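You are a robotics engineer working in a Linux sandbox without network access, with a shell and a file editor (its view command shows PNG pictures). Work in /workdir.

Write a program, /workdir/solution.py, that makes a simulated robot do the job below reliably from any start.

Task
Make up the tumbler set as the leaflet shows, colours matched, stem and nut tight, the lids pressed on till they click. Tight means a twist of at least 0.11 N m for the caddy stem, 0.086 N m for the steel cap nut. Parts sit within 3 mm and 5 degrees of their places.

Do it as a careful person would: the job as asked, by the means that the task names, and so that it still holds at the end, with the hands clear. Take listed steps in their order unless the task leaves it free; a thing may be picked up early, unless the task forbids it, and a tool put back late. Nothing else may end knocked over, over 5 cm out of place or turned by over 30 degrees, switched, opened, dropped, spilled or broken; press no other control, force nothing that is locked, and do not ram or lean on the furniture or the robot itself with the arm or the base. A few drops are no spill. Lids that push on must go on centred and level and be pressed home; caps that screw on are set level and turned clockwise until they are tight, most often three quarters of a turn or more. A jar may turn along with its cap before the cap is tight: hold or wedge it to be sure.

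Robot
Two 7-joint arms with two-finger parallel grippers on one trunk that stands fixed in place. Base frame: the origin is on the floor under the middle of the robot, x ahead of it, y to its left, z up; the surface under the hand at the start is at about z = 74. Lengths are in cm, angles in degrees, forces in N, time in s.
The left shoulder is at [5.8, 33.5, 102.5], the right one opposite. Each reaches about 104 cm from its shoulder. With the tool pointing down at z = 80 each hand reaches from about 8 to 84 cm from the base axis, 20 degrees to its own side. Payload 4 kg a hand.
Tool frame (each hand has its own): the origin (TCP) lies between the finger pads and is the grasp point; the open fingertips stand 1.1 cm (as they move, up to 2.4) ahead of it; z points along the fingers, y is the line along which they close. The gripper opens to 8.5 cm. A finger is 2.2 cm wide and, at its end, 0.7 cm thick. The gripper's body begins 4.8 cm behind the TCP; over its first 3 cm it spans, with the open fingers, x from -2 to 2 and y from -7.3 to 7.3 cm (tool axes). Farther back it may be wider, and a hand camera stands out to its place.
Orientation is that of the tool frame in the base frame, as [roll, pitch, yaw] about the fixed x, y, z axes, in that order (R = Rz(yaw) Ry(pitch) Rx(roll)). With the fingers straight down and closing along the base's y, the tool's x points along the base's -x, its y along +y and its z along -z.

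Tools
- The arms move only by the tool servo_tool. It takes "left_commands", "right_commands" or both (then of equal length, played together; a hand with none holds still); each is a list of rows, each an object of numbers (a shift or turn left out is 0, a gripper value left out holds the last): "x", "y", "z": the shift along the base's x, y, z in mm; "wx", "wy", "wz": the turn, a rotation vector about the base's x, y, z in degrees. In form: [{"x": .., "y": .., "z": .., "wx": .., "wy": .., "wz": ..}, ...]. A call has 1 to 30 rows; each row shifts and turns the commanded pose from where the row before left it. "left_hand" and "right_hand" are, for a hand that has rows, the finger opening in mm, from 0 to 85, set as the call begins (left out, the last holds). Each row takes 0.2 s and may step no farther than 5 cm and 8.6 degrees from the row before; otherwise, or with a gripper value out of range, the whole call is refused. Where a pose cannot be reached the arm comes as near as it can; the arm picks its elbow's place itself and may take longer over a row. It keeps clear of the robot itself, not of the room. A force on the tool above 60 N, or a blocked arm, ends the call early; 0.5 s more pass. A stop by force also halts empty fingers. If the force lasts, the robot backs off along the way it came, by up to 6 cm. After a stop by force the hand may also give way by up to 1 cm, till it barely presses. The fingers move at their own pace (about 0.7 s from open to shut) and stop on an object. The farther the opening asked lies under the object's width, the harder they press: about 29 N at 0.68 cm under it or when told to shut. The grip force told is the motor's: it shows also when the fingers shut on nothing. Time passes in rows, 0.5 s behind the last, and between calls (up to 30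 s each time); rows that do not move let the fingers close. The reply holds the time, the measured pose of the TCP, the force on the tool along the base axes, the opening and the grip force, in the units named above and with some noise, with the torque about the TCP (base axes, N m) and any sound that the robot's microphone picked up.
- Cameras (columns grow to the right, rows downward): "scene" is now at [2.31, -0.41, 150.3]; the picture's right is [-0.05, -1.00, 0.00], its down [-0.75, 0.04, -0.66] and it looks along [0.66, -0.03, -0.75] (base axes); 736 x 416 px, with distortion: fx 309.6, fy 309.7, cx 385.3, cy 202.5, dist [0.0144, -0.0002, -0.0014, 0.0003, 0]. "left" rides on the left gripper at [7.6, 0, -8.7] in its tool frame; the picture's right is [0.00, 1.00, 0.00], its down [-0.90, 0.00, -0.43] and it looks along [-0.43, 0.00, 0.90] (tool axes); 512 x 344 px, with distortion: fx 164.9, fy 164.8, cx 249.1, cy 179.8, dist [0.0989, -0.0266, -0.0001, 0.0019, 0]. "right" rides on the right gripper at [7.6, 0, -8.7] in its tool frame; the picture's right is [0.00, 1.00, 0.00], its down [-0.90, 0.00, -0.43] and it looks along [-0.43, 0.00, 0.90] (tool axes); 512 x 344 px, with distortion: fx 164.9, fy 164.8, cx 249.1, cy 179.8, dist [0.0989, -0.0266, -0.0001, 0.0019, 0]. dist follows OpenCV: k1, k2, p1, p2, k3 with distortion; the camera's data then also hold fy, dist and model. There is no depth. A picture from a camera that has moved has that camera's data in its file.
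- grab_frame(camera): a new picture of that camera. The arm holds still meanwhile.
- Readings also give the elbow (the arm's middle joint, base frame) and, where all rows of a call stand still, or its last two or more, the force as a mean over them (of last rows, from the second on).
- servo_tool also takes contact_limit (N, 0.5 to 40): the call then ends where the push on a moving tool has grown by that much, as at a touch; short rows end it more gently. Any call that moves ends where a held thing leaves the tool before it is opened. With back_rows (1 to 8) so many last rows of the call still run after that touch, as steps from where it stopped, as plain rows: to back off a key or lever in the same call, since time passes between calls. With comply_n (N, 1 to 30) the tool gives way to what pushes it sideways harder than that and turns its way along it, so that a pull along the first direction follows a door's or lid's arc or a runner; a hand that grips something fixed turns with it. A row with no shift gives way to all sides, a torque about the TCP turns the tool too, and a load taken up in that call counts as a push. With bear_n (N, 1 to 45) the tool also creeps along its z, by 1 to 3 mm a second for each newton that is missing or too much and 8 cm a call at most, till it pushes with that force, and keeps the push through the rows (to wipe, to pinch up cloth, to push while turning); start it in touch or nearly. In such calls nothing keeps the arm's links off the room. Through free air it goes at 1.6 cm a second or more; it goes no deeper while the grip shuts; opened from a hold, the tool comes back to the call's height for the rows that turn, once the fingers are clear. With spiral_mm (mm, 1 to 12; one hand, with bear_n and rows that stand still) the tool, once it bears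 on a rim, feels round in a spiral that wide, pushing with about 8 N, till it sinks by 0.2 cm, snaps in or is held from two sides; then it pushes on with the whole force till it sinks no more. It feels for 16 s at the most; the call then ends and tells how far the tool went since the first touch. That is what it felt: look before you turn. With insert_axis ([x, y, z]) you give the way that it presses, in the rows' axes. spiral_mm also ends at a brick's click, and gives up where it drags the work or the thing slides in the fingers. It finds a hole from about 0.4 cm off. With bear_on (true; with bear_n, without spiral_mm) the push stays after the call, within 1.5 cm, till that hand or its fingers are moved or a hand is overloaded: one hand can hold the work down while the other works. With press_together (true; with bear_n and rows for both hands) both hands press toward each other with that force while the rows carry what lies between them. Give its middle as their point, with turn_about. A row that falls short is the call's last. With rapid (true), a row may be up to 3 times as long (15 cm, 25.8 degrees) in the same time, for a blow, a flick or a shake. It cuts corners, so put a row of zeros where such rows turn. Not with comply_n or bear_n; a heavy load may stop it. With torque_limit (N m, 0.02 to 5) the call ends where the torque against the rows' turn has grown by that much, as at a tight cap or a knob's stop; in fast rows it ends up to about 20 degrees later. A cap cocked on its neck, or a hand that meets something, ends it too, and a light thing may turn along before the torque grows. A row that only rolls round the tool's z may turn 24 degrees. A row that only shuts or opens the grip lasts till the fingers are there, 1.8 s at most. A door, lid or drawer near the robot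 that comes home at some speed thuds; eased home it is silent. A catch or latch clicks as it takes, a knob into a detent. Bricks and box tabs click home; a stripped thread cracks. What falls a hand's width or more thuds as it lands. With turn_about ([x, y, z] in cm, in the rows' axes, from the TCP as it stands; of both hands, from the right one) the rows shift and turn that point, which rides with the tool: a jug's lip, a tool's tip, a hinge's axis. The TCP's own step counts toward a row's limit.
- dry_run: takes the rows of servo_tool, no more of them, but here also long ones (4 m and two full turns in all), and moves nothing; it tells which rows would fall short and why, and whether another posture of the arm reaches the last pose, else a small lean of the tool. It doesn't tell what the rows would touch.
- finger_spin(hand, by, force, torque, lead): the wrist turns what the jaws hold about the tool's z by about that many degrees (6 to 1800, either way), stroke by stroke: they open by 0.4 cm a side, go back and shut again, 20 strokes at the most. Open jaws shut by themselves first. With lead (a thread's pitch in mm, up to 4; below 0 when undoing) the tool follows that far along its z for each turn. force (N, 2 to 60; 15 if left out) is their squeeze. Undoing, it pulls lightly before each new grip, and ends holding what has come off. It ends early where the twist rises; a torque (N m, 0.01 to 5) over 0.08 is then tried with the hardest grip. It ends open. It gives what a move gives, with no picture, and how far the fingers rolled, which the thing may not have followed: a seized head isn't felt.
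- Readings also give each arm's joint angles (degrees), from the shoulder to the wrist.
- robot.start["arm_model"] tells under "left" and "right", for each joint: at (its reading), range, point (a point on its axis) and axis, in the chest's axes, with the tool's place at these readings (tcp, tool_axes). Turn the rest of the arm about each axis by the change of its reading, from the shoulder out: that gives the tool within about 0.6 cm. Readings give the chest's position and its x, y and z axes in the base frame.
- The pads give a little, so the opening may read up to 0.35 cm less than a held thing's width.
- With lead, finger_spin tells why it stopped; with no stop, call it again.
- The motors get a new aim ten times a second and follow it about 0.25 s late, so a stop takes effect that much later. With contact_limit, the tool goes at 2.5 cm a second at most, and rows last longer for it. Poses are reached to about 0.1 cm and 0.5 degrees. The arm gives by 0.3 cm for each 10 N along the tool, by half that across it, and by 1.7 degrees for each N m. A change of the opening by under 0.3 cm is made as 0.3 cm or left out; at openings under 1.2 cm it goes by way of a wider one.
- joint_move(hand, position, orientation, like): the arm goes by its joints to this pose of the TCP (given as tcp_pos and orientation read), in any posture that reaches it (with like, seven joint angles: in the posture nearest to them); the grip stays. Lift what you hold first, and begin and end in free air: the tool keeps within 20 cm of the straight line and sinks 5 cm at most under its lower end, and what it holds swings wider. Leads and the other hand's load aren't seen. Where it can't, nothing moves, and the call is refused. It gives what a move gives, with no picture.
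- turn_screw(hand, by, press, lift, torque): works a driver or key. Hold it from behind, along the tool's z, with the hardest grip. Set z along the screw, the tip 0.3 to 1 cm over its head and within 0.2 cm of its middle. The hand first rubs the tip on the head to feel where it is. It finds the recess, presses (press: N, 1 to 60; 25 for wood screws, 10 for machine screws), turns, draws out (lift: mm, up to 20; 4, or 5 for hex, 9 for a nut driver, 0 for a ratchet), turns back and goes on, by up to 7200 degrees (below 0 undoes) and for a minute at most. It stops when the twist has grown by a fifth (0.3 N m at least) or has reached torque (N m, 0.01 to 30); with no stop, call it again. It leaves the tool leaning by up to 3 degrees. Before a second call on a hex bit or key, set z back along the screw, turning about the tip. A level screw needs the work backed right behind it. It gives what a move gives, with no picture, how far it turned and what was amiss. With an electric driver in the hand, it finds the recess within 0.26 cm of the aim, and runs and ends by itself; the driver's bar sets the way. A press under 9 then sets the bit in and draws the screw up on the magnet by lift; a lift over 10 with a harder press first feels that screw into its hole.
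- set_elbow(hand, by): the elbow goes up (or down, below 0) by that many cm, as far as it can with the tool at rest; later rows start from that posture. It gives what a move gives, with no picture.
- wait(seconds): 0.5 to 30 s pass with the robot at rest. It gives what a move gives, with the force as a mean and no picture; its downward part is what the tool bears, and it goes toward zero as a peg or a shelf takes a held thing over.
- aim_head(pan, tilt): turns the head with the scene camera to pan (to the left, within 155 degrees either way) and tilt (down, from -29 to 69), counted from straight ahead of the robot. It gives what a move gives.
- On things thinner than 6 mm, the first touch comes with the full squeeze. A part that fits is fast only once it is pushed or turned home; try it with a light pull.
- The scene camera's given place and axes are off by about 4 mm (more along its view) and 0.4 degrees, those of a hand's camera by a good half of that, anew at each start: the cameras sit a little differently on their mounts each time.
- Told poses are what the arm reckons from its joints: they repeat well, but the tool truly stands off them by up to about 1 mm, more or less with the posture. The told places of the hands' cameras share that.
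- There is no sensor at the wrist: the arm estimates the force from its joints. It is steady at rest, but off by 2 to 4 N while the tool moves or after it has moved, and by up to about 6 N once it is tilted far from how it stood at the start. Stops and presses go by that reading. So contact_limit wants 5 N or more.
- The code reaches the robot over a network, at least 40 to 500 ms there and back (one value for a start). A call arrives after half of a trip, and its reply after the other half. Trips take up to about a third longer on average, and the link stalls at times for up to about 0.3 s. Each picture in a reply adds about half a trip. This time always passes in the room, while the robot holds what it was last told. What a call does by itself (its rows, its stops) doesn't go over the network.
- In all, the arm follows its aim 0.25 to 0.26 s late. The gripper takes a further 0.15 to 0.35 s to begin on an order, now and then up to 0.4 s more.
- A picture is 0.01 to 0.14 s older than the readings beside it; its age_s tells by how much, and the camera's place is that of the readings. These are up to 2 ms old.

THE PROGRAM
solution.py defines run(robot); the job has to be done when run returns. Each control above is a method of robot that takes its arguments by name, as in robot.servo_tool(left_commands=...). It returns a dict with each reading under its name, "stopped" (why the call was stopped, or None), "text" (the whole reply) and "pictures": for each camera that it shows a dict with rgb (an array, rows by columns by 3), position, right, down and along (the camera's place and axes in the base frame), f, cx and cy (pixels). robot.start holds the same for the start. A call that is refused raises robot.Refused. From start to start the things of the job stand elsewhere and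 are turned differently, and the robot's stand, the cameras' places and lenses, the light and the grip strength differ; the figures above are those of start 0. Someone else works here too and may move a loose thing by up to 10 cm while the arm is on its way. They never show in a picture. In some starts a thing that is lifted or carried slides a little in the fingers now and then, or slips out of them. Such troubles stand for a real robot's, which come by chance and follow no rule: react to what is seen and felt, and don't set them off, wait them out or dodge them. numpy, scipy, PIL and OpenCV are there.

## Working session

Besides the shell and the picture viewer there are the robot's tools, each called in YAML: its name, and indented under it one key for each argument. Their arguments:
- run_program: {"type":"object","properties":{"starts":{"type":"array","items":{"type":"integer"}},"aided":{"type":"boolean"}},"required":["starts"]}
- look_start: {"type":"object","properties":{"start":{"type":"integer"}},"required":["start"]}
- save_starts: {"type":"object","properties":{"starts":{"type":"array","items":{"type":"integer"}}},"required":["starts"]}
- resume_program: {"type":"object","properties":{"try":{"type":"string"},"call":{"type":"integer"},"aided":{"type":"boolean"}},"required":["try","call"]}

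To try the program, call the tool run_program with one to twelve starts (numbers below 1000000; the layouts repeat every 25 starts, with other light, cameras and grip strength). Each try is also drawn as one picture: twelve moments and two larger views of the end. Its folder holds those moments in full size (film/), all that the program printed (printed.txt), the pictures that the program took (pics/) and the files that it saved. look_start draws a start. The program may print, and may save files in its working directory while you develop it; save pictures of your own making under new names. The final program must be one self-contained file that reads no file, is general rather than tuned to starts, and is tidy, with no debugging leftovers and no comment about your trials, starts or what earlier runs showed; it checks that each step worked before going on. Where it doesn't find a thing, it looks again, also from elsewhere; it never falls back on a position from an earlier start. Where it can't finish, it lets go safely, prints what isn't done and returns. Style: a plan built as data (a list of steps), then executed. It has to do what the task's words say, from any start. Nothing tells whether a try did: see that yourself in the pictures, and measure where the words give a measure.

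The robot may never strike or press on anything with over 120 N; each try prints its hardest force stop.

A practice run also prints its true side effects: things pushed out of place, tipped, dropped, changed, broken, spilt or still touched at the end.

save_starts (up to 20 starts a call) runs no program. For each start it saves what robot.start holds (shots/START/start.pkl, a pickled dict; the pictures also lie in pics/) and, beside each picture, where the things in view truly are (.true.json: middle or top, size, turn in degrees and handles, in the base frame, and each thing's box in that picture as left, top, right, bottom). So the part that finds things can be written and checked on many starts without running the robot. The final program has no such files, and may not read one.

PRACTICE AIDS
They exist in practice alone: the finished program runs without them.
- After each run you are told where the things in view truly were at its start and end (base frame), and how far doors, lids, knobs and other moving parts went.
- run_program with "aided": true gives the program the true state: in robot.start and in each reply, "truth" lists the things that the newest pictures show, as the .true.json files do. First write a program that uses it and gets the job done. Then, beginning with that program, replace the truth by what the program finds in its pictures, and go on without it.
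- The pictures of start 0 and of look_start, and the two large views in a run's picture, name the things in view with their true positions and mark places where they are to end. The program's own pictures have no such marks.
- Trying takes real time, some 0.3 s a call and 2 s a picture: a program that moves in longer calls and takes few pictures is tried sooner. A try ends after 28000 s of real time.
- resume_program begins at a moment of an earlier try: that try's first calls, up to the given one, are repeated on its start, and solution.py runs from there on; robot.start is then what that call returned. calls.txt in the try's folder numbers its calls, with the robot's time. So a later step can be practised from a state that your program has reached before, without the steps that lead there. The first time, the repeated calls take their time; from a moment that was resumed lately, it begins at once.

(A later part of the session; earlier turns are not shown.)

```bash
cd /workdir && cat src/30_arm.py src/40_room.py
```

```text
# ----------------------------------------------------------------------------------------------
# The arms
# ----------------------------------------------------------------------------------------------

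UPPER_ARM, FOREARM, WRIST_TO_TCP = 42.08, 31.43, 31.0
LONGEST_REACH = 72.6
WIDEST_WRIST_BEND = 110.0
USUAL_SWIVEL = 45.0
OPEN = 8.5


@dataclass
class Stance:
    """A tool pose with level jaws: the camera lies toward `azimuth`, and the hand leans that way by `lean`."""
    pos: np.ndarray
    azimuth: float
    lean: float

    @classmethod
    def of(cls, pose):
        return cls(pose.pos, math.degrees(math.atan2(pose.rot[0, 1], -pose.rot[1, 1])),
                   math.degrees(math.atan2(-pose.rot[2, 0], -pose.rot[2, 2])))

    @classmethod
    def aimed(cls, point, ahead, azimuth, lean):
        """The stance that has a point on its axis, so far ahead of the TCP."""
        return cls(point - ahead * cls(point, azimuth, lean).pose.axis, azimuth, lean)

    @property
    def pose(self):
        azimuth, lean = math.radians(self.azimuth), math.radians(self.lean)
        out = np.array([math.cos(azimuth), math.sin(azimuth), 0.0])
        return Pose(self.pos, np.array([out * math.cos(lean) - UP * math.sin(lean), [out[1], -out[0], 0.0],
                                        -out * math.sin(lean) - UP * math.cos(lean)]).T)

    @property
    def values(self):
        return np.r_[self.pos, self.azimuth, self.lean]

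    def shifted(self, by):
        return replace(self, pos=self.pos + by)

    def raised(self, by):
        return self.shifted(UP * by)

    def line_to(self, other, stride):
        """Stances along the straight way to another, no more than `stride` and 8 degrees apart."""
        shift, swing, tip = other.pos - self.pos, other.azimuth - self.azimuth, other.lean - self.lean
        count = max(1, math.ceil(max(np.linalg.norm(shift) / stride, math.hypot(swing, tip) / min(8.0, 4 * stride))))
        return [Stance(self.pos + share * shift, self.azimuth + share * swing, self.lean + share * tip)
                for share in np.arange(1, count + 1) / count]


class Chain:
    """The kinematics of one arm."""

    def __init__(self, start, side):
        model, chest = start["arm_model"][side], np.array(start["chest position"], float)
        self.rest, self.limits = np.array(model["at"], float), np.array(model["range"], float)
        self.points, self.axes = np.array(model["point"]) + chest, unit(np.array(model["axis"], float))
        self.tool = Pose(np.array(model["tcp"]) + chest, np.array(model["tool_axes"], float).T)
        self.shoulder = self.points[1]
        self.outward = 1.0 if side == "left" else -1.0

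    def forward(self, joints):
        """The tool's pose and the elbow's place at these joint angles, and how the tool moves with each joint."""
        link, points, axes = Pose(np.zeros(3)), [], []
        for point, axis, rot in zip(self.points, self.axes, turn(self.axes * (joints - self.rest)[:, None])):
            points.append(link.place(point))
            axes.append(link.rot @ axis)
            link = link @ Pose(point - rot @ point, rot)
        tool = link @ self.tool
        return tool, points[3], np.vstack([np.cross(axes, tool.pos - np.array(points)).T / 100, np.transpose(axes)])

    def follow(self, joints, stances):
        """How many of the stances the arm gets through before a joint nears its end or the elbow strays."""
        lowest, highest = np.minimum(self.limits[:, 0] + 4, joints), np.maximum(self.limits[:, 1] - 4, joints)
        for count, stance in enumerate(stances):
            goal = stance.pose
            for _ in range(5):
                tool, elbow, rates = self.forward(joints)
                miss = np.r_[(goal.pos - tool.pos) / 100, Rotation.from_matrix(goal.rot @ tool.rot.T).as_rotvec()]
                change = np.degrees(rates.T @ np.linalg.solve(rates @ rates.T + 1e-6 * np.eye(6), miss))
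                joints = joints + change * min(1.0, 8 / max(abs(change).max(), 1e-9))
                if abs(change).max() < 2:
                    break
            strayed = count > 8 and np.linalg.norm(elbow - self.posture(goal)[0]) > 14
            if strayed or abs(change).max() > 4 or np.any(joints < lowest - 0.5) or np.any(joints > highest + 0.5):
                return count
        return len(stances)

    def posture(self, pose):
        """Where the elbow and the wrist are at a tool pose, with the elbow swung outward as usual."""
        wrist = pose.pos - WRIST_TO_TCP * pose.axis
        span, line = np.linalg.norm(wrist - self.shoulder), unit(wrist - self.shoulder)
        along = (span ** 2 + UPPER_ARM ** 2 - FOREARM ** 2) / (2 * span)
        across = turn(-line * self.outward * USUAL_SWIVEL) @ unit(UP - line * line[2])
        return self.shoulder + along * line + math.sqrt(max(UPPER_ARM ** 2 - along ** 2, 0)) * across, wrist

    def ease(self, stance):
        """How far a stance lies within the arm's reach and the wrist's bend, in cm; below zero it is out."""
        pose = stance.pose
        elbow, wrist = self.posture(pose)
        bend = math.degrees(math.acos(np.clip(unit(wrist - elbow) @ pose.axis, -1, 1)))
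        span = np.linalg.norm(wrist - self.shoulder)
        return min(LONGEST_REACH - span, span - 32, (WIDEST_WRIST_BEND - bend) / 2, (bend - 18) / 2)

    def roll(self, stance):
        """The angle of the last joint at a stance."""
        pose = stance.pose
        elbow, wrist = self.posture(pose)
        hinge = np.cross(wrist - elbow, pose.axis) @ pose.rot
        return math.degrees(math.atan2(-self.outward * hinge[0], -hinge[1]))


@dataclass
class Hand:
    """A gripper at an opening; `load` is the part that it holds, and `hold` that part's pose in the tool frame."""
    chain: Chain
    width: float
    load: Part = None
    hold: Pose = None


class Link:
    """The robot's controls, with its newest readings."""

    def __init__(self, robot):
        self.robot, self.readings = robot, dict(robot.start)

    def call(self, control, **arguments):
        try:
            reply = getattr(self.robot, control)(**arguments)
        except self.robot.Refused as refusal:
            raise Trouble(f"{control} was refused: {refusal}") from None
        self.readings.update(reply)
        return reply

    def picture(self, camera):
        return self.call("grab_frame", camera=camera)["pictures"][camera]


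class Arm:
    """One arm with its gripper and camera."""

    def __init__(self, link, side):
        self.link, self.side = link, side
        self.chain = Chain(link.robot.start, side)
        self.aim = self.pose
        self.seat = self.pose.inverse() @ View(link.robot.start["pictures"][side]).told
        self.mount = self.balance = self.load = self.hold = self.held_width = None

    def read(self, name):
        return np.array(self.link.readings[f"{self.side}_{name}"], float)

    @property
    def pose(self):
        return Pose(self.read("tcp_pos"), Rotation.from_euler("xyz", self.read("orientation"), degrees=True).as_matrix())

    @property
    def stance(self):
        return Stance.of(self.pose)

    @property
    def width(self):
        return float(self.read("width"))

    @property
    def hand(self):
        return Hand(self.chain, self.width, self.load, self.hold)

    def near_turn(self, stance):
        """The stance, with its azimuth counted the short way round from the present one."""
        now = Stance.of(self.aim).azimuth
        return replace(stance, azimuth=now + wrap(stance.azimuth - now))

    def servo(self, rows, **options):
        """Send rows to the arm, and notice if what it holds has left the fingers."""
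        reply = self.link.call("servo_tool", **{f"{self.side}_commands": rows}, **options)
        if reply["stopped"] or "bear_n" in options:
            self.aim = self.pose
        if self.load and ("left the tool" in reply["text"] or self.width < self.held_width - 0.7):
            part, self.load = self.load, None
            part.last_seen, part.pose, part.squash = (self.pose @ self.hold).pos, None, 1.0
            raise Trouble(f"the {part.name} slipped out of the fingers")
        return reply

    def play(self, stances, **options):
        """Send the tool through the stances, one row each; returns the last reply."""
        for first in range(0, len(stances), 30):
            rows = []
            for stance in stances[first:first + 30]:
                goal = stance.pose
                twist = Rotation.from_matrix(goal.rot @ self.aim.rot.T).as_rotvec(degrees=True)
                values = np.round(np.r_[10 * (goal.pos - self.aim.pos), twist], 4)
                rows.append(dict(zip(("x", "y", "z", "wx", "wy", "wz"), values.tolist())))
                self.aim = goal
            reply = self.servo(rows, **options)
            if reply["stopped"] or np.linalg.norm(self.pose.pos - self.aim.pos) > 1.5:
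                self.aim = self.pose
                break
        return reply

    def sweep(self, corners):
        """Go through free air from corner to corner, putting the elbow back in its place whenever it strays."""
        stances = [stance for first, second in zip(corners, corners[1:])
                   for stance in first.line_to(second, 2.5 if self.load else 3.5) + [second]]
        while stances:
            self.tidy_elbow()
            count = min(max(self.chain.follow(self.read("joint angles"), stances), 2), len(stances))
            stopped = self.play(stances[:count])["stopped"]
            if stopped or np.linalg.norm(self.pose.pos - stances[count - 1].pos) > 1.5:
                raise Trouble(f"the {self.side} hand did not get through: {stopped or 'out of reach'}")
            stances = stances[count:]
        self.tidy_elbow()

    def glide(self, goal, stride=2.0, **options):
        """Move straight to a stance."""
        return self.play(Stance.of(self.aim).line_to(self.near_turn(goal), stride), **options)

    def stay(self, rows, **options):
        """Rows that stand still."""
        return self.servo([{"x": 0.0}] * rows, **options)

    def spin(self, by, **options):
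        """Turn the tool about the upright through its TCP; above zero is anticlockwise from above."""
        count = math.ceil(abs(by) / 8)
        for first in range(0, count, 30):
            if self.servo([{"wz": float(by / count)}] * min(30, count - first), **options)["stopped"]:
                break
        self.aim = self.pose

    def rise(self, by):
        """Go straight up, also after a press, which leaves the arm's own aim lower than the tool."""
        goal = Stance.of(self.aim).raised(by)
        self.glide(goal, 0.8)
        self.aim = self.pose
        if self.aim.pos[2] < goal.pos[2] - 0.3:
            self.glide(goal, 0.8)

    def holding_upright(self, foot, azimuth):
        """The stance in which the held part stands upright on a place."""
        stance = Stance(foot, azimuth, math.degrees(math.atan2(-self.hold.axis[0], -self.hold.axis[2])))
        return stance.shifted(-stance.pose.rot @ self.hold.pos)

    def settle(self, goal, within=0.06):
        """Come to rest on a stance in free air, as exactly as the joints allow."""
        for _ in range(3):
            goal = self.near_turn(goal)
            self.play(Stance.of(self.aim).line_to(goal, 1.5) + [goal] * 3)
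            if np.linalg.norm(self.pose.pos - goal.pos) < within:
                return
            self.aim = self.pose
        if np.linalg.norm(self.pose.pos - goal.pos) > 0.5:
            raise Trouble(f"the {self.side} hand does not get to its place")

    def jaws(self, width):
        """Set the opening and wait for the fingers."""
        return self.stay(1, **{f"{self.side}_hand": float(np.clip(10 * width, 0, 85))})

    def swing_to(self, stance, joints):
        """Go by the joints to a stance, in the posture nearest to the given one."""
        orientation = Rotation.from_matrix(stance.pose.rot).as_euler("xyz", degrees=True)
        self.link.call("joint_move", hand=self.side, position=stance.pos.tolist(), orientation=orientation.tolist(),
                       like=[float(angle) for angle in joints])
        self.aim = self.pose

    def tidy_elbow(self):
        rise = self.chain.posture(self.pose)[0][2] - self.read("elbow")[2]
        if abs(rise) > 3.0:
            self.link.call("set_elbow", hand=self.side, by=float(rise))
            self.aim = self.pose

    def look(self):
        view = View(self.link.picture(self.side), self.mount, balance=self.balance)
        view.hand = (view.told @ self.seat.inverse(), self.width)
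        if self.load:
            self.load.pose = view.hand[0] @ self.hold
        return view


# ----------------------------------------------------------------------------------------------
# Keeping clear of things
# ----------------------------------------------------------------------------------------------

BOX_CORNERS = grid([0, 1], [0, 1], [0, 1])
LEAFLET = grid([83.5], np.arange(-24.0, 22, 2), np.arange(2.0, 36, 2)) @ [[1, 0, 0], [0, 1, 0], [0.3, 0, 1]] + UP * TABLE
WIDE_BERTH = 1.8
STANCE_METRIC = np.array([1, 1, 1, 0.12, 0.25])


class Room:
    """What a hand has to keep clear of: points on the things that stand about, and the surfaces under them."""

    def __init__(self, things, trays, caddy):
        self.things, self.trays, self.caddy = things, trays, caddy
        rims = [tray.place(square_outline(TRAY_HALF, 0.8)) for tray in trays]
        self.points = np.concatenate([thing.skin() for thing in things] + rims + [LEAFLET])

    def floor(self, places):
        heights = floor_at(places, self.trays)
        if self.caddy.pose:
            heights[abs(self.caddy.pose.local(places)[:, :2]).max(axis=1) < CADDY_HALF + 0.3] = CADDY_TOP
        return heights

    def hand_gap(self, stance, width):
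        """How far the hand is from the nearest thing (3 at most), and how high above the surface under it."""
        pose, boxes = stance.pose, hand_boxes(width)
        points = pose.local(self.points)
        points = points[np.all((points > boxes.min(axis=(0, 1)) - 3) & (points < boxes.max(axis=(0, 1)) + 3), axis=1)]
        outside = np.maximum(np.maximum(boxes[:, 0] - points[:, None], points[:, None] - boxes[:, 1]), 0)
        corners = pose.place(boxes[:, BOX_CORNERS, [0, 1, 2]].reshape(-1, 3))
        return np.linalg.norm(outside, axis=2).min(initial=3.0), np.min(corners[:, 2] - self.floor(corners))

    def part_gap(self, part):
        """How far a part is from the nearest thing or surface."""
        points = part.pose.local(self.points)
        gaps = [np.hypot(np.maximum(flat(points) - radius, 0),
                         np.maximum(abs(points[:, 2] - (top + bottom) / 2) - (top - bottom) / 2, 0)).min()
                for radius, bottom, top in part.shape.sections]
        rims = np.concatenate(part.hulls(0))
        return min(*gaps, np.min(rims[:, 2] - self.floor(rims)))

    def gap(self, hand, stance):
        """How far a hand, with what it holds, would be from everything."""
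        gaps = self.hand_gap(stance, hand.width)
        return min(*gaps, self.part_gap(replace(hand.load, pose=stance.pose @ hand.hold)) if hand.load else 3.0)

    def in_sight(self, points, eye):
        """The share of the points that nothing hides from the eye."""
        return 1 - np.mean(np.any([thing.blocks(thing.pose.local(points), thing.pose.local(eye), 0.0)
                                   for thing in self.things], axis=0))

    def route(self, hand, start, goal):
        """The corners of a free way between two stances, or None.

        An empty hand likes to travel high; a loaded one keeps low and over the table, where a fall does least harm.
        """
        chain = hand.chain
        swing = chain.outward * (chain.roll(start) - chain.roll(goal))
        ends = (start, replace(goal, azimuth=start.azimuth + swing + wrap(goal.azimuth - start.azimuth - swing)))
        gaps = [self.gap(hand, end) for end in ends]
        least_ease = min(0.0, chain.ease(start) - 0.1)
        nearest = min(TABLE_FRONT + 3.5, start.pos[0] - 0.5, goal.pos[0] - 0.5) if hand.load else 35.0

        def free(stance):
            apart = [np.linalg.norm((stance.values - end.values) * STANCE_METRIC) for end in ends]
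            berth = min(WIDE_BERTH, *(gap - 0.2 + 0.08 * way for gap, way in zip(gaps, apart)))
            return (stance.pos[0] > nearest and chain.ease(stance) > least_ease
                    and (abs(chain.roll(stance)) < 168 or apart[0] < 1.5) and self.gap(hand, stance) > berth)

        def burden(stance):
            strain = 1 + 0.2 * max(2 - chain.ease(stance), 0)
            if hand.load:
                return strain + 0.04 * (stance.pos[2] - TABLE) + 0.15 * max(TABLE_FRONT + 9 - stance.pos[0], 0)
            return strain + 0.15 * max(92 - stance.pos[2], 0)

        def passable(first, second):
            return all(map(free, middle_first(stances[first].line_to(stances[second], 1.2))))

        for count, spread in ((250, 8), (900, 14)):
            stances = list(ends) + [stance for stance in waypoints(*ends, count, spread) if free(stance)]
            places = np.array([stance.values for stance in stances]) * STANCE_METRIC
            burdens = np.array([burden(stance) for stance in stances])
            lengths = np.linalg.norm(places - places[:, None], axis=2)
            order = cheapest_way(lengths * (burdens + burdens[:, None]) / 2 + 2, passable)
            if order:
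                return [stances[index] for index in order]
        return None


def waypoints(start, goal, count, spread):
    """Stances that a way may pass: straight above its ends, and scattered about and above the line between them."""
    random = np.random.default_rng(0)
    shares = np.clip(random.uniform(-0.4, 1.4, (count, 1)) + random.normal(0, 0.25, (count, 2)), 0, 1)
    values = start.values + shares[:, [0, 0, 0, 1, 1]] * (goal.values - start.values)
    scatter = random.normal(size=(count, 5)) * [1, 0.7, 1.6, 2, 0] * random.uniform(1, spread, (count, 1))
    scatter[:, 2] = abs(scatter[:, 2])
    values[:, 4] *= random.choice([1, 1, 0.5, 0], count)
    return [end.raised(rise) for end in (start, goal) for rise in (2, 4, 7, 10, 14, 19)] + [
        Stance(row[:3], row[3], row[4]) for row in values + scatter]


def middle_first(items):
    """The items in an order that samples the whole list early."""
    return [items[index - 1] for index in sorted(range(1, len(items) + 1), key=lambda index: -(index & -index))]


def cheapest_way(costs, passable):
    """A cheap chain of points from point 0 to point 1 whose links are passable, or None."""
    passable = cache(passable)
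    near = costs <= np.sort(costs, axis=1)[:, :14].max(axis=1)
    near[:2] = True
    links = np.where(near | near.T, costs, np.inf)
    while True:
        total, before = dijkstra(links, indices=1, return_predecessors=True)
        if not np.isfinite(total[0]):
            return None
        order = [0]
        while order[-1] != 1:
            order.append(int(before[order[-1]]))
        blocked = next((link for link in zip(order, order[1:]) if not passable(*link)), None)
        if blocked is None:
            break
        links[blocked] = links[blocked[::-1]] = np.inf
    for index in range(len(order) - 2, 0, -1):
        first, middle, last = order[index - 1:index + 2]
        if costs[first, last] < costs[first, middle] + costs[middle, last] and passable(first, last):
            del order[index]
    return order
```

```bash
cd /workdir && cat src/50_bench.py && sed -n 1,290p src/60_job.py
```

```text
# ----------------------------------------------------------------------------------------------
# What is known of the table
# ----------------------------------------------------------------------------------------------

class Bench:
    """The caddy, the trays and the parts, where they were last seen; a part that is not found has no pose."""

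    def __init__(self):
        self.caddy, self.trays = Caddy(None), {}
        self.parts = [Part(kind, colour) for kind in ("tumbler", "boot", "lid") for colour in COLOURS]
        self.parts += [Part("stem", "wood"), Part("grip", "brown")] + [Part("holder", "wood") for _ in COLOURS]
        self.parts += [Part("straw", "steel") for _ in COLOURS] + [Part("nut", "steel"), Part("pin", "steel")]

    def of_kind(self, kind):
        return [part for part in self.parts if part.kind == kind]

    def part(self, kind, colour=None):
        return next(part for part in self.of_kind(kind) if colour in (None, part.colour))

    def things(self, *but):
        return [thing for thing in [self.caddy] + self.parts if thing.pose is not None and thing not in but]

    def loose(self, *but):
        """The parts that stand or lie about."""
        return self.things(self.caddy, *self.caddy.parts, *but)

    def room(self, *but):
        return Room(self.things(*but), list(self.trays.values()), self.caddy)

    def fill_stands(self):
        """As the kit comes, a straw stands in each holder and the stem on a pin."""
        for straw, holder in zip(self.of_kind("straw"), self.of_kind("holder")):
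            straw.pose = holder.pose
        self.part("pin").pose = self.part("stem").pose

    def search(self, view, parts):
        """Look anywhere in a view for those of the parts that have no pose."""
        trays = list(self.trays.values())
        spot_all(view, [part for part in parts if part.pose is None and part.colour in TINTS], trays, self.things())

    def spot_near(self, view, part, within):
        """Where a standing part shows best near its place, how well, and the other things that count in the view."""
        others = [thing for thing in self.things(part) if flat(thing.pose.pos - part.pose.pos) > 1.0]
        return *spot(view, part, list(self.trays.values()), others, part.pose.pos, within), others

    def sighted(self, view, part, within=1.2, needed=0.55):
        """Whether a standing part shows near its place; if so its pose is measured anew."""
        pose, score, others = self.spot_near(view, part, within)
        if not score > needed:
            return False
        fit = measure([view], part, pose, others=others, search=0.6)
        part.pose = fit.pose if fit.good else pose
        return True

    def note_moves(self, view, *but):
        """Follow any coloured part that a view shows to have left its place."""
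        for part in self.loose(*but):
            if part.colour in TINTS and part.kind != "holder" and self.spot_near(view, part, 1.2)[1] < 0.3:
                self.sighted(view, part, 11.0, 0.8)

    def caddy_sighted(self, view, *but):
        """Whether the caddy, with what is fitted to it, shows at or near its place; if so it is measured anew."""
        caddy, others = self.caddy, self.loose(*but)
        for shift, step, swing in ((0.3, 0.1, 2), (1.8, 0.2, 24)):
            near = steps(shift, step)
            start = best_match([view], caddy, caddy.pose, grid(near, near, [0], [0], [0], steps(swing, 2)), others=others)
            fit = measure([view], caddy, start[0], LYING_FLAT, others)
            LOG("caddy", len(caddy.parts), fit.pose.pos - caddy.pose.pos, round(fit.pose.yaw, 1), round(fit.support, 2), fit.points, low=fit.support < 0.7)
            if fit.support > (0.6 if len(caddy.parts) > 3 else 0.75) and fit.points > 40:
                caddy.move_to(fit.pose)
                return True
        return False


# ----------------------------------------------------------------------------------------------
# How the parts are handled
# ----------------------------------------------------------------------------------------------

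@dataclass(frozen=True)
class Fitting:
    """How a kind of part is held and where it goes.

    The jaws take it by `diameter`, which may `give`, between the heights `lowest` and `top`, with one of the `leans`.
    When fitted, its foot is `seat` above the caddy's top, having gone `depth` into or over the part of the kind
    `base`. Until it is screwed or pressed home, it stands `proud` of its seat.
    """
    diameter: float
    lowest: float
    top: float
    leans: tuple
    seat: float
    depth: float
    base: str = None
    proud: float = 0.0
    give: float = 0.0

    def stance(self, foot, azimuth, lean):
        tips = self.lowest + 1.1 * abs(math.sin(math.radians(lean)))
        bite = min(1.5, (self.top - tips) / 2 / math.cos(math.radians(lean)))
        pinch = foot + UP * (tips + bite * math.cos(math.radians(lean)))
        return Stance.aimed(pinch, tip_reach(self.diameter) - bite, azimuth, lean)


FITTINGS = {
    "stem": Fitting(1.8, 11.7, 15.0, (0, 8, 15, 25), -0.1, 1.2, proud=0.5),
    "grip": Fitting(4.4, 0.3, 1.8, (0, 10, 20), 14.9, 2.9, "stem"),
    "nut": Fitting(1.94, 0.4, 1.3, (0,), 16.7, 1.1, "stem", proud=0.6),
    "boot": Fitting(5.0, 1.2, 2.6, (12, 18, 24), -1.0, 1.0, give=1.6),
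    "tumbler": Fitting(4.2, 6.5, 9.5, (10, 18, 26, 0), -0.6, 2.2, "boot"),
    "lid": Fitting(4.4, 0.65, 1.7, (0, 8, 15, 22), 8.2, 0.7, "tumbler", proud=0.1),
    "straw": Fitting(1.2, 11.0, 14.2, (20, 10, 30, 0, -10, 40, 50), -0.1, 10.0, "lid"),
}
THREADS = {"stem": (0.125, 1330), "nut": (0.1, 2030)}  # pitch, and the degrees for which the thread surely runs free
SCREW_PRESS = 8.0
STROKE, LONG_STEP, SHORT_STEP = 270.0, 90.0, 16.0
LID_PRESSES = (20, 30, 38, 45)
PRESSING_WIDTH = 1.3
SLACK = 1.8
LIFT = 4.0
HOVER = 1.5
PARKED = (42.0, 52.0, 104.0)
PARKED_JOINTS = (-75, 34, -79, 89, 33, 84, 130)
USUAL_ROLL = 130.0
WORKING_X = 58.0
CALIBRATION_VIEWS = ((12, 0, 5), (5, 0, 30), (7, 55, 10), (7, 110, 0))


def reaches(room, arm, stances, width, rise, target, roll=USUAL_ROLL):
    """Those of the stances to which a hand can come down by `rise`, as (merit, stance), the best first.

    A good one has room round the hand and within its reach, shows the target to the camera, and is near the `roll`.
    """
    found = []
    for stance in stances:
        ease = min(arm.chain.ease(stance), arm.chain.ease(stance.raised(rise + 1)))
        if ease > 0 and abs(arm.chain.roll(stance)) < 162:
            gaps = np.array([room.hand_gap(stance.raised(height), width) for height in np.linspace(0, rise, 4)])
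            gap, above_floor = gaps.min(axis=0)
            if gap > 0.3 and above_floor > 0.12:
                sight = room.in_sight(target + 2 * ring(8), stance.raised(rise).pose.place(arm.seat.pos))
                found.append((min(gap, 1.6) + 0.15 * min(ease, 4) + sight - abs(arm.chain.roll(stance) - roll) / 700,
                              stance))
    return sorted(found, key=lambda entry: -entry[0])


class Job:
    def __init__(self, robot):
        self.link = Link(robot)
        self.arms = [Arm(self.link, side) for side in ("left", "right")]
        self.bench = Bench()
        self.turned = {kind: 0.0 for kind in THREADS}

    # -- moving about

    def go(self, arm, choices, rise=0.0):
        """Take a hand to `rise` above the first of the stances that it can get to; returns that stance."""
        for other in self.arms:
            if other is not arm:
                self.park(other)
        room = self.bench.room(arm.load)
        within_reach = [stance for stance in choices
                        if arm.chain.ease(stance.raised(rise)) > 0 and abs(arm.chain.roll(stance.raised(rise))) < 166]
        for stance in within_reach[:4]:
            corners = room.route(arm.hand, Stance.of(arm.aim), stance.raised(rise))
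            LOG("route", arm.side, corners and [c.values.round().astype(int).tolist() for c in corners])
            if corners:
                arm.sweep(corners)
                arm.settle(corners[-1], within=0.3)
                return arm.near_turn(stance)
        raise Trouble(f"the {arm.side} hand finds no free way")

    def park(self, arm):
        """Take a hand aside, out of the other's way and the scene camera's view."""
        parked = Stance(np.array(PARKED) * [1, arm.chain.outward, 1], 180 + 45 * arm.chain.outward, 0)
        if arm.read("joint angles")[1] > 0:
            if np.linalg.norm(arm.pose.pos - parked.pos) < 3:
                return
            corners = self.bench.room(arm.load).route(arm.hand, Stance.of(arm.aim), parked)
            if corners:
                return arm.sweep(corners)
        if arm.pose.pos[2] < 99:
            raise Trouble(f"the {arm.side} hand finds no way aside")
        arm.swing_to(parked, PARKED_JOINTS)

    def nearest_arm(self, place):
        return min(self.arms, key=lambda arm: flat(arm.pose.pos - place))

    # -- looking over the table

    def scene_view(self):
        for arm in self.arms:
            self.park(arm)
        return View(self.link.picture("scene"))

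    def survey(self):
        """Take in the whole table from the head."""
        bench = self.bench = Bench()
        view = self.scene_view()
        caddy = find_caddy(view)
        if caddy is None:
            raise Trouble("the caddy is not to be seen")
        bench.caddy.pose = caddy.pose
        bench.caddy.colours = ring_colours(view, bench.caddy)
        for arm in self.arms:
            tray = find_tray(view, bench.caddy, arm.chain.outward)
            if tray:
                bench.trays[arm.side] = tray
        bench.search(view, bench.parts)
        bench.fill_stands()

    def calibrate(self, arm):
        """Find how the hand's camera sits on its mount, from several views of the caddy's rings."""
        caddy, views = self.bench.caddy, []
        inward = unit((arm.chain.shoulder - caddy.pose.pos) * [1, 1, 0])
        for height, swing, lean in CALIBRATION_VIEWS:
            self.go(arm, [Stance(caddy.pose.pos + back * inward + UP * height, 180 + arm.chain.outward * swing, lean)
                          for back in (2, 5, 8, 11)])
            views.append(arm.look())
        near = steps(2.0, 0.15)
        start = best_match(views[:1], caddy, caddy.pose, grid(near, near, [0], [0], [0], steps(3, 1)))[0]
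        fit = measure(views, caddy, start, Freedom((2, 2, 0.05, 0.05, 0.05, 10)), mount_spread=(0.3,) * 3 + (0.4,) * 3)
        LOG("calibrate", arm.side, fit.pose.pos - caddy.pose.pos, round(fit.support, 2))
        if fit.support < 0.8:
            raise Trouble("the caddy's rings are not where they were seen")
        arm.mount, arm.balance = views[0].told.inverse() @ views[0].pose, views[0].balance
        return Pose(np.r_[fit.pose.pos[:2], CADDY_TOP], turn(UP * fit.pose.yaw))

    def look_over(self, arm):
        """Look down on an arm's side of the table and place what stands there."""
        bench = self.bench
        tray = bench.trays.get(arm.side)
        middle = tray.pos[1] if tray else bench.caddy.pose.pos[1] + 28 * arm.chain.outward
        self.go(arm, [Stance(np.array([x, middle, 100.0]), 180 + 15 * arm.chain.outward, 12) for x in (63, 58)])
        view = arm.look()
        tray = find_tray(view, bench.caddy, arm.chain.outward)
        if tray:
            bench.trays[arm.side] = tray
        for part in bench.loose():
            if part.kind not in ("straw", "pin") and abs(part.pose.pos[1] - middle) < 30:
                bench.sighted(view, part, 1.8)
        bench.note_moves(view)
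        bench.search(view, bench.parts)
        return view

    def get_bearings(self):
        """Find the kit, calibrate the hand cameras on it, and draw the caddy near."""
        left, right = self.arms
        self.survey()
        bench, pose = self.bench, self.calibrate(right)
        shift = pose.pos - bench.caddy.pose.pos
        for part in bench.loose():
            part.pose = part.pose.shifted(shift)
        bench.trays = {side: tray.shifted(shift) for side, tray in bench.trays.items()}
        bench.caddy.pose = pose
        view = self.look_over(right)
        bench.fill_stands()
        pose, score = spot(view, bench.part("nut"), list(bench.trays.values()), bench.things())
        bench.part("nut").pose = pose if score > 0.8 else None
        self.draw_caddy_near(right)
        self.calibrate(left)
        self.look_over(left)
        LOG("missing", [part.name for part in bench.parts if part.pose is None])

    def check_caddy(self, arm):
        view = arm.look()
        if not self.bench.caddy_sighted(view):
            raise Trouble("the caddy is not where it was")
        return view

    def draw_caddy_near(self, arm):
        """Pinch the wood between the near wells and slide the caddy to where the hands reach over it upright."""
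        caddy = self.bench.caddy

        def pinch():
            return Stance.aimed(caddy.pose.place([-4.4, 0, -0.7]), tip_reach(4.1), 180 + caddy.pose.yaw, 0)

        if caddy.pose.pos[0] < WORKING_X + 1.5:
            return
        arm.jaws(5.3)
        self.go(arm, [pinch()], LIFT)
        self.check_caddy(arm)
        stance, shift = pinch(), np.array([WORKING_X - caddy.pose.pos[0], 0, 0])
        arm.settle(stance.raised(1.5), 0.15)
        arm.glide(stance, 0.5, contact_limit=8)
        arm.jaws(3.3)
        arm.glide(stance.shifted(shift), 0.8)
        arm.jaws(5.3)
        caddy.move_to(caddy.pose.shifted(shift))
        arm.settle(stance.shifted(shift).raised(5), 0.3)
        self.check_caddy(arm)

    def find(self, part):
        """Look for a part that is not where it was thought to be."""
        for arm in sorted(self.arms, key=lambda arm: arm is not self.nearest_arm(part.last_seen if part.last_seen is not None else np.array([60, -20, 0]))):
            view = self.look_over(arm)
            if part.kind == "nut":
                pose, score = spot(view, part, list(self.bench.trays.values()), self.bench.things())
                part.pose = pose if score > 0.8 else None
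            if part.pose:
                return
        self.bench.search(self.scene_view(), [part])
        if part.pose is None:
            raise Trouble(f"the {part.name} is not to be found")

    # -- picking up and putting down

    def grasps(self, arm, part, foot, lean, rise, roll=USUAL_ROLL):
        """The stances from which a hand can take a part at a place, or leave it there."""
        fitting = FITTINGS[part.kind]
        stacked = [other for other in self.bench.parts if other.pose and flat(other.pose.pos - foot) < 1.0]
        stances = [arm.holding_upright(foot, azimuth) if arm.load is part else fitting.stance(foot, azimuth, lean)
                   for azimuth in range(0, 360, 10)]
        return reaches(self.bench.room(part, *stacked), arm, stances, fitting.diameter + SLACK, rise,
                       foot + UP * min(fitting.top, rise), roll)

    def choose_grasp(self, part, source, goal, rise, leans=None):
        """The arm and its stances, the best first, that take a part from one place to `rise` above another; or None."""
        fitting, choices = FITTINGS[part.kind], []
        for arm in self.arms:
            for rank, lean in enumerate(leans or fitting.leans):
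                leaving = self.grasps(arm, part, goal, lean, rise)
                taking = leaving and self.grasps(arm, part, source, lean, LIFT, arm.chain.roll(leaving[0][1]))
                if len(taking) > 1 and len(leaving) > 1:
                    choices.append((0.12 * rank - taking[1][0] - leaving[1][0], arm, taking, leaving[0][1]))
        for _, arm, taking, leave in sorted(choices, key=lambda choice: choice[0])[:4]:
            take = taking[0][1]
            hand = Hand(arm.chain, fitting.diameter, part, take.pose.inverse() @ Pose(source))
            if self.bench.room(part).route(hand, take.raised(LIFT), leave.raised(rise)):
                return arm, [stance for _, stance in taking]
        return None

    def carry_to(self, arm, foot, rise):
        """Take the held part to `rise` above a place, upright; returns the azimuth there."""
        grasps = self.grasps(arm, arm.load, foot, None, rise, arm.read("joint angles")[6])
        return self.go(arm, [stance for _, stance in grasps], rise).azimuth

    def sight_before_taking(self, arm, part):
        """Measure a standing part from just above it; returns whether it is still at its place."""
        bench, view, before = self.bench, arm.look(), part.pose
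        bench.note_moves(view, part)
        if part.kind == "straw":
            fit = measure([view], part, before, Freedom((1, 1, 0.001, 2, 2, 0.001)), bench.things(part), 0.5)
            LOG("straw", fit.pose.pos - before.pos, round(fit.pose.tilt, 1), round(fit.support, 2), low=not fit.good)
            part.pose = fit.pose if fit.good else None
        elif not (bench.sighted(view, part) or bench.sighted(view, part, 11.0, 0.75)):
            part.pose = None
        if part.pose is None:
            part.last_seen = before.pos
            raise Trouble(f"the {part.name} is not where it was")
        LOG("sight", part.name, part.pose.pos - before.pos, low=flat(part.pose.pos - before.pos) > 0.6)
        return flat(part.pose.pos - before.pos) < 1.0

    def pick(self, arm, part, stances):
        """Take a standing part from one of the stances and lift it, unless it turns out to have been moved."""
        fitting = FITTINGS[part.kind]
        arm.jaws(OPEN)
        stance = self.go(arm, stances, LIFT)
        if not self.sight_before_taking(arm, part):
            return
        stance = fitting.stance(part.pose.pos, stance.azimuth, stance.lean)
        arm.jaws(fitting.diameter + SLACK)
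        arm.glide(stance.raised(0.5), 0.6, contact_limit=10)
```

```bash
cd /workdir && sed -n 290,600p src/60_job.py && cat src/70_plan.py dev/tail_run.py dev/build.sh
```

```text
        arm.glide(stance.raised(0.5), 0.6, contact_limit=10)
        if arm.pose.pos[2] > stance.pos[2] + 0.9:
            raise Trouble(f"the fingers met something on their way to the {part.name}")
        arm.settle(stance)
        arm.jaws(0)
        LOG("grip", part.name, arm.side, stance.values, arm.width, arm.read("grasp_force"))
        if not fitting.diameter - fitting.give - 0.45 < arm.width < fitting.diameter + 0.3:
            raise Trouble(f"the jaws missed the {part.name}")
        part.pose = Pose(part.pose.pos, turn(UP * stance.azimuth))
        part.squash = min(1.0, (arm.width + 0.1) / fitting.diameter) if fitting.give else 1.0
        arm.load, arm.hold, arm.held_width = part, arm.pose.inverse() @ part.pose, arm.width
        arm.hold.pos[1] = 0.0
        self.measure_load(arm, arm.look(), (0.3, 0.03, 0.001, 0.001, 0.001))
        arm.play(stance.line_to(stance.raised(1.0), 0.3) + stance.raised(1.0).line_to(stance.raised(LIFT), 0.6))

    def fetch(self, part, goal, rise):
        """Get a part into a hand that can take it to the goal; returns that arm."""
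        for _ in range(5):
            for arm in self.arms:
                if arm.load is part:
                    return arm
            if part.pose is None:
                self.find(part)
            choice = self.choose_grasp(part, part.pose.pos, goal, rise)
            if choice:
                self.pick(choice[0], part, choice[1])
            else:
                self.hand_over(part, goal, rise)
        raise Trouble(f"the {part.name} does not get into a hand")

    def free_spots(self, part):
        """Level places with room round them, where a part can stand."""
        room = self.bench.room(part)
        spots = grid(np.arange(52.0, 76, 2), self.bench.caddy.pose.pos[1] + np.arange(-36.0, 37, 2), [0])
        spots[:, 2] = room.floor(spots)
        reach = part.shape.radius + 1.5
        level = np.all([room.floor(spots + reach * spoke) == spots[:, 2] for spoke in ring(12)], axis=0)
        tall = room.points[room.points[:, 2] > TRAY_RIM + 0.1]
        return [spot for spot in spots[level & (spots[:, 2] < CADDY_TOP)]
                if flat(tall - spot).min() > part.shape.radius + 2.5 and flat(room.points - spot).min() > reach]

    def hand_over(self, part, goal, rise):
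        """Move a part to a free spot from which a hand can take it to the goal."""
        spots = sorted(self.free_spots(part), key=lambda spot: max(flat(spot - arm.chain.shoulder) for arm in self.arms))
        for spot in spots[:12] if part.kind != "straw" else []:
            choice = self.choose_grasp(part, part.pose.pos, spot, HOVER, (0, 10, 20, 30))
            if choice and self.choose_grasp(part, spot, goal, rise):
                LOG("hand over", part.name, spot, low=True)
                self.pick(choice[0], part, choice[1])
                if choice[0].load:
                    self.put_down(choice[0], spot)
                return
        raise Trouble(f"neither hand can bring the {part.name} to its place")

    def measure_load(self, arm, view, spread=(0.1, 0.03, 0.1, 0.3, 1.0), slid=False):
        """Measure how the held part sits between the pads: along them, across them, in height and in tilt.

        If it may have `slid`, it is also looked for farther from where it sat.
        """
        part, tool = arm.load, view.hand[0]
        across = tool.rot[:, 1]
        axes = np.array([np.cross(across, part.pose.axis), across, part.pose.axis]).T
        freedom = Freedom(spread + (0.001,), axes, UP * part.pose.local(tool.pos)[2])
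        others = self.bench.things(part, self.bench.caddy)
        fit = measure([view], part, part.pose, freedom, others)
        LOG("load", part.name, round(fit.support, 2), fit.points, (fit.pose.pos - part.pose.pos) @ axes, round(fit.pose.tilt, 2), low=np.linalg.norm(fit.pose.pos - part.pose.pos) > 0.25 or not fit.good)
        if slid:
            slides = grid(steps(0.9, 0.15), [0], np.arange(-1.5, 0.7, 0.15), [0], steps(16, 1), [0])
            start = best_match([view], part, part.pose, slides, freedom, others)[0]
            far = measure([view], part, start, replace(freedom, spread=(0.3, 0.03, 0.3, 0.3, 3, 0.001)), others)
            LOG("  far", round(far.support, 2), far.points, (far.pose.pos - part.pose.pos) @ axes, round(far.pose.tilt, 2), low=far.support > fit.support + 0.15)
            fit = far if far.support > fit.support + 0.15 else fit
        if fit.good:
            part.pose, arm.hold = fit.pose, tool.inverse() @ fit.pose

    def let_go(self, arm):
        """Open the jaws and leave the part where it is."""
        part, arm.load = arm.load, None
        part.pose, part.squash = Pose((arm.pose @ arm.hold).pos), 1.0
        arm.jaws(FITTINGS[part.kind].diameter + SLACK)

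    def put_down(self, arm, spot):
        part, azimuth = arm.load, self.carry_to(arm, spot, HOVER)
        self.measure_load(arm, arm.look(), slid=True)
        stance = arm.holding_upright(spot, azimuth)
        arm.settle(stance.raised(0.6), 0.2)
        arm.glide(stance.raised(-0.3), 0.1, contact_limit=5)
        self.let_go(arm)
        part.pose.pos[2] = spot[2]
        arm.rise(LIFT)

    # -- fitting

    def fitted(self, kind, well):
        """The part of a kind that is fitted at a well, or in the middle if that is None."""
        caddy = self.bench.caddy
        middle = caddy.pose.pos if well is None else caddy.pose.place(WELLS[well])
        return next((part for part in caddy.parts if part.kind == kind and flat(part.pose.pos - middle) < 2), None)

    def seat(self, kind, well):
        """Where the foot of a part is to end."""
        fitting, caddy = FITTINGS[kind], self.bench.caddy
        if fitting.base:
            base = self.fitted(fitting.base, well)
            middle = base.pose.place(UP * (fitting.seat + fitting.depth - FITTINGS[base.kind].seat))
        else:
            middle = caddy.pose.pos if well is None else caddy.pose.place(WELLS[well])
        return np.r_[middle[:2], CADDY_TOP + fitting.seat]

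    def part_for(self, kind, well):
        """The loose part that belongs at a well; of the straws, one that is at hand."""
        bench = self.bench
        if kind != "straw":
            return bench.part(kind, None if well is None else bench.caddy.colours[well])
        straws = [straw for straw in bench.of_kind(kind) if straw not in bench.caddy.parts]
        return max(straws, key=lambda straw: (any(arm.load is straw for arm in self.arms),
                                              straw.pose.pos[1] if straw.pose else -math.inf))

    def measure_fitted(self, view, part, spread):
        """Measure a fitted part near its pose; returns whether it shows there."""
        freedom = Freedom((spread, spread, spread, 0.5, 0.5, 0.001))
        fit = measure([view], part, part.pose, freedom, self.bench.things(part), search=spread)
        LOG("fitted", part.name, fit.pose.pos - part.pose.pos, round(fit.pose.tilt, 1), round(fit.support, 2), fit.points, low=fit.support < 0.55 or np.linalg.norm(fit.pose.pos - part.pose.pos) > 0.25)
        if fit.good:
            part.pose = fit.pose
        return fit.good

    def line_up(self, arm, well, azimuth, miss):
        """Measure the held part and its seat, and hold it just over that seat, `miss` toward the camera."""
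        part, fitting, view = arm.load, FITTINGS[arm.load.kind], arm.look()
        self.measure_load(arm, view, slid=True)
        if not self.bench.caddy_sighted(view):
            raise Trouble("the caddy is not where it was")
        if fitting.base:
            self.measure_fitted(view, self.fitted(fitting.base, well), 0.08)
        seated = arm.holding_upright(self.seat(part.kind, well) + turn(UP * azimuth)[:, 0] * miss, azimuth)
        arm.settle(seated.raised(fitting.depth + 0.4))
        return seated

    def lower(self, arm, seated):
        """Lower the held part onto its seat; returns whether it went in, and if not, lifts it again."""
        fitting = FITTINGS[arm.load.kind]
        entered = seated.raised(max(fitting.depth - 1.0, fitting.proud - 0.4))
        if not arm.glide(entered, 0.15, contact_limit=6)["stopped"] and fitting.depth > 1.5:
            arm.glide(seated.raised(-0.3), 0.4, contact_limit=6)
        short = arm.pose.pos[2] - seated.pos[2] - fitting.proud
        LOG("lower", arm.load.name, round(short, 2), low=not -0.2 < short < 0.2)
        if short < min((fitting.depth - fitting.proud) / 2, 0.8):
            return True
        arm.rise(fitting.depth - fitting.proud - short + HOVER)
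        return False

    def fit(self, kind, well=None):
        """Bring a part to its seat and leave it there."""
        bench, fitting, part = self.bench, FITTINGS[kind], self.part_for(kind, well)
        arm = self.fetch(part, self.seat(kind, well), fitting.depth + HOVER)
        azimuth = self.carry_to(arm, self.seat(kind, well), fitting.depth + HOVER)
        if not any(self.lower(arm, self.line_up(arm, well, azimuth, miss)) for miss in (0, 0, 0.25, -0.25, 0.5, -0.5)):
            raise Trouble(f"the {part.name} does not go in")
        self.let_go(arm)
        part.pose = Pose(self.seat(kind, well) + UP * fitting.proud)
        arm.rise(3.0)
        if not self.measure_fitted(arm.look(), part, 0.15):
            part.last_seen, part.pose = part.pose.pos, None
            raise Trouble(f"the {part.name} is not in its seat")
        bench.caddy.parts.append(part)

    def press_lid(self, well):
        """Press on the middle of a lid with the fingertips until it clicks."""
        lid = self.fitted("lid", well)
        arm = self.nearest_arm(lid.pose.pos)
        top = lid.pose.place(UP * lid.shape.height)
        stances = [Stance.aimed(top, tip_reach(PRESSING_WIDTH), azimuth, lean)
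                   for lean in (0, 8, 16) for azimuth in range(0, 360, 10)]
        stances = [stance.shifted(-1.1 * np.sign(stance.lean) * stance.pose.rot[:, 0]) for stance in stances]
        room = self.bench.room(lid, self.fitted("tumbler", well))
        found = reaches(room, arm, stances, PRESSING_WIDTH, 2.0, top, arm.read("joint angles")[6])
        arm.jaws(PRESSING_WIDTH)
        stance = self.go(arm, [entry[1] for entry in sorted(found, key=lambda entry: 0.04 * entry[1].lean - entry[0])], 2.0)
        self.check_caddy(arm)
        stance = stance.shifted(lid.pose.place(UP * lid.shape.height) - top)
        arm.settle(stance.raised(0.6), 0.15)
        arm.glide(stance.raised(-0.5), 0.15, contact_limit=5)
        short = arm.pose.pos[2] - stance.pos[2]
        for force in LID_PRESSES if abs(short) < 0.4 else ():
            if lid.clicked:
                break
            lid.clicked = "snap" in arm.stay(4, bear_n=force, insert_axis=[0, 0, -1])["text"]
            LOG("press", lid.name, round(short, 2), force, arm.read("force"), lid.clicked, low=lid.clicked)
        arm.rise(3.0)
        if not lid.clicked:
            raise Trouble(f"the {lid.name} does not click")

    # -- screwing

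    def regrip(self, arm, part):
        """Wind the open hand back, and take the part on the caddy's middle again, upright and pressing on it."""
        def stance(rise):
            foot = self.bench.caddy.pose.pos + UP * (fitting.seat + rise)
            return fitting.stance(foot, arm.stance.azimuth, 0)

        fitting = FITTINGS[part.kind]
        arm.glide(stance(1.1 + fitting.proud))
        arm.spin(150 + arm.chain.outward * arm.read("joint angles")[6])
        self.check_caddy(arm)
        arm.settle(stance(0.1))
        arm.spin(-8)
        arm.jaws(0)
        if abs(arm.width - fitting.diameter) > 0.3:
            raise Trouble(f"the {part.name} is not on its thread")
        arm.stay(3, bear_n=SCREW_PRESS)

    def stroke(self, arm, part):
        """Turn the held part clockwise, in short steps once the thread's free run is over, until something else gives.

        Returns how far the hand turned and what gave: "caddy" if that turned along, "grip" if the jaws slipped
        (at which the hand sinks faster than the thread), else None.
        """
        caddy, fitting, (pitch, free_run) = self.bench.caddy, FITTINGS[part.kind], THREADS[part.kind]
        yaw, turned, heights = caddy.pose.yaw, 0.0, [arm.pose.pos[2]]
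        while turned < STROKE - SHORT_STEP:
            step = np.clip(free_run - self.turned[part.kind], SHORT_STEP, min(LONG_STEP, STROKE - turned))
            azimuth = arm.stance.azimuth
            arm.spin(-step, bear_n=SCREW_PRESS, torque_limit=0.5)
            step_made = max((azimuth - arm.stance.azimuth + 10) % 360 - 10, 5)
            turned, self.turned[part.kind] = turned + step_made, self.turned[part.kind] + step_made
            heights = (heights[-5:] if step == SHORT_STEP else heights[-1:]) + [arm.pose.pos[2] + pitch * turned / 360]
            proud = max(fitting.proud - pitch * self.turned[part.kind] / 360, 0)
            part.pose = Pose(caddy.pose.pos + UP * (fitting.seat + proud))
            self.check_caddy(arm)
            LOG("   turned", round(self.turned[part.kind]), round(heights[0] - heights[-1], 2), round(wrap(yaw - caddy.pose.yaw), 1), arm.read("wrist_torque")[2], arm.width, arm.read("grasp_force"))
            if wrap(yaw - caddy.pose.yaw) > 4:
                return turned, "caddy"
            if heights[0] - heights[-1] > (0.1 if step == SHORT_STEP else 0.2):
                return turned, "grip"
        return turned, None

    def screw_down(self, kind):
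        """Turn a part on its thread until it is tight.

        The wrist's torque reading is too rough to tell. But it takes about twice the asked twist to make the
        pressed-down caddy turn along, or to make the hardest grip slip; a slip counts once it comes again at once.
        """
        part, fitting, slipped = self.fitted(kind, None), FITTINGS[kind], False
        stances = [fitting.stance(part.pose.pos, azimuth, 0) for azimuth in range(0, 360, 30)]
        arm = max(self.arms, key=lambda arm: min(arm.chain.ease(stances[0].raised(3)), 2) - flat(arm.pose.pos - part.pose.pos) / 100)
        arm.jaws(fitting.diameter + SLACK)
        if flat(arm.pose.pos - part.pose.pos) > 2:
            self.go(arm, sorted(stances, key=lambda stance: abs(arm.chain.roll(stance))), LIFT)
        for _ in range(16):
            self.regrip(arm, part)
            turned, gave = self.stroke(arm, part)
            arm.jaws(fitting.diameter + SLACK)
            arm.rise(1.0)
            LOG("stroke", kind, round(self.turned[kind]), gave, low=gave)
            if gave == "caddy" or gave and slipped and turned < 7 * SHORT_STEP:
                break
            slipped = gave == "grip"
        else:
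            raise Trouble(f"the {kind} does not get tight")
        arm.rise(3.0)
        part.pose = Pose(self.seat(kind, None))
        if not self.measure_fitted(arm.look(), part, 0.15) or part.pose.pos[2] > CADDY_TOP + fitting.seat + 0.3:
            raise Trouble(f"the {kind} is not down on its seat")

    # -- getting clear

    def back_off(self):
        """Let go of anything that is not a load, and lift the hands away from what they may touch."""
        for arm in self.arms:
            arm.aim = arm.pose
            if not arm.load and arm.read("grasp_force") > 5:
                arm.jaws(min(arm.width + SLACK, OPEN))
            if self.bench.room(arm.load).gap(arm.hand, arm.stance) < 1.5 and arm.chain.ease(arm.stance.raised(3)) > 0:
                arm.rise(3.0)

    def withdraw(self):
        for arm in self.arms:
            self.park(arm)


# ----------------------------------------------------------------------------------------------
# The plan
# ----------------------------------------------------------------------------------------------

@dataclass(frozen=True)
class Step:
    aim: str
    action: object
    arguments: tuple = ()


WELL_NAMES = ("far left", "far right", "near right", "near left")
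TRIES = 5


def make_plan():
    plan = [Step("find the kit and draw the caddy near", Job.get_bearings),
            Step("set the stem on its stud", Job.fit, ("stem",)),
            Step("screw the stem tight", Job.screw_down, ("stem",)),
            Step("slide the grip on", Job.fit, ("grip",)),
            Step("set the cap nut on", Job.fit, ("nut",)),
            Step("screw the cap nut tight", Job.screw_down, ("nut",))]
    for kind in ("boot", "tumbler", "lid", "straw"):
        for well, name in enumerate(WELL_NAMES):
            plan.append(Step(f"put the {name} {kind} in", Job.fit, (kind, well)))
            if kind == "lid":
                plan.append(Step(f"press the {name} lid till it clicks", Job.press_lid, (well,)))
    return plan + [Step("take the hands away", Job.withdraw)]


def carry_out(job, step):
    """Try a step until it works; returns whether it did."""
    for attempt in range(TRIES):
        try:
            if attempt:
                job.back_off()
            step.action(job, *step.arguments)
            return True
        except Trouble as trouble:
            print(f"{step.aim}: {trouble}")
    return False


def run(robot):
    job, plan = Job(robot), make_plan()
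    for index, step in enumerate(plan):
        if not carry_out(job, step):
            print("Not done:", "; ".join(left.aim for left in plan[index:]))
            return
    print("The tumbler set is made up.")

# ---------------- dev helpers -----------------
import pickle, time, io, os
np.set_printoptions(precision=2, suppress=True, linewidth=200)
_LOG = open('log.txt', 'a'); _print = print; ROBOT = [object()]; Link.n = 0; CLOCK = [0]
def LOG(*a, low=False):
    _print('!' if low else ' ', Link.n, round(CLOCK[0]), *a, file=_LOG, flush=True)
def print(*a):
    LOG('PRINT', *a, low=True); _print(Link.n, *[str(x)[:150] for x in a])
_call = Link.call
def _logged(self, control, **k):
    r = _call(self, control, **k); Link.n += 1; CLOCK[0] = r.get('clock', CLOCK[0])
    if control != 'grab_frame':
        h = k.get('hand') or ('left' if 'left_commands' in k else 'right')
        extra = [l for l in r['text'].split('\n') if not l.startswith(('clock', 'left_', 'right_', 'chest', 'head', 'truth')) and 'joints allow' not in l]
        opts = {a: b for a, b in k.items() if not a.endswith('commands') and a not in ('hand', 'like', 'position', 'orientation')}
        txt = '|'.join(extra).replace('; the commanded pose now lies on the row\'s line, as far along as the tool got', '').replace('the force on the tool changed by as much as was asked', 'touch')[:170]
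        LOG('    .', control[:5], h[0], opts or '', r[h + '_tcp_pos'], 'F', r[h + '_force'], 'w', r[h + '_width'], r[h + '_grasp_force'], txt, low=bool(txt) and not txt.endswith(('touch', 'snap')))
    return r
Link.call = _logged
KINDS = ('Job', 'Bench', 'Arm', 'Link', 'Chain', 'Pose', 'Part', 'Caddy', 'Stance', 'View')
class _P(pickle.Pickler):
    def persistent_id(self, o):
        if o is ROBOT[0]: return 'robot'
        if isinstance(o, type) and globals().get(o.__name__) is o and o.__name__ in KINDS: return o.__name__
class _U(pickle.Unpickler):
    def persistent_load(self, n): return ROBOT[0] if n == 'robot' else globals()[n]
def dump(o, name):
    with open(name, 'wb') as f: _P(f).dump(o)
def undump(name):
    with open(name, 'rb') as f: return _U(f).load()
def checkpoint(job, tag):
    job.link.readings.pop('pictures', None); job.n = Link.n; dump(job, f'ck_{tag}.pkl'); LOG('CHECKPOINT', tag)
def restore(robot, path):
    ROBOT[0] = robot; job = undump('/workdir/runs/' + path); Link.n = job.n; JOB[0] = job; return job
JOB = [None]; _look = Arm.look
def _saved_look(arm):
    v = _look(arm)
    dump(dict(pic=arm.link.readings['pictures'][arm.side], mount=arm.mount, balance=arm.balance, hand=v.hand, bench=JOB[0].bench, load=arm.load, hold=arm.hold, truth=arm.link.readings.get('truth')), f'v{Link.n:03d}.pkl')
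    return v
Arm.look = _saved_look
_carry_out = carry_out
def carry_out(job, step):
    JOB[0] = job; ROBOT[0] = job.link.robot; k = make_plan().index(step)
    checkpoint(job, f'{k:02d}'); LOG('STEP', k, step.aim, 'cpu', round(time.process_time()))
    return _carry_out(job, step)
def go_on(robot, path, last=99):
    job = restore(robot, path)
    for step in make_plan()[int(path[-6:-4]):last + 1]:
        if not carry_out(job, step): print('gave up'); break
    return job
#!/bin/bash
# usage: build.sh [tail files...]   (no tails: final build, LOG lines stripped)
cd /workdir
if [ $# -eq 0 ]; then cat src/[0-9]*.py | grep -v '^ *LOG(' > solution.py; else cat src/[0-9]*.py "$@" > solution.py; fi
python -m py_compile solution.py
```

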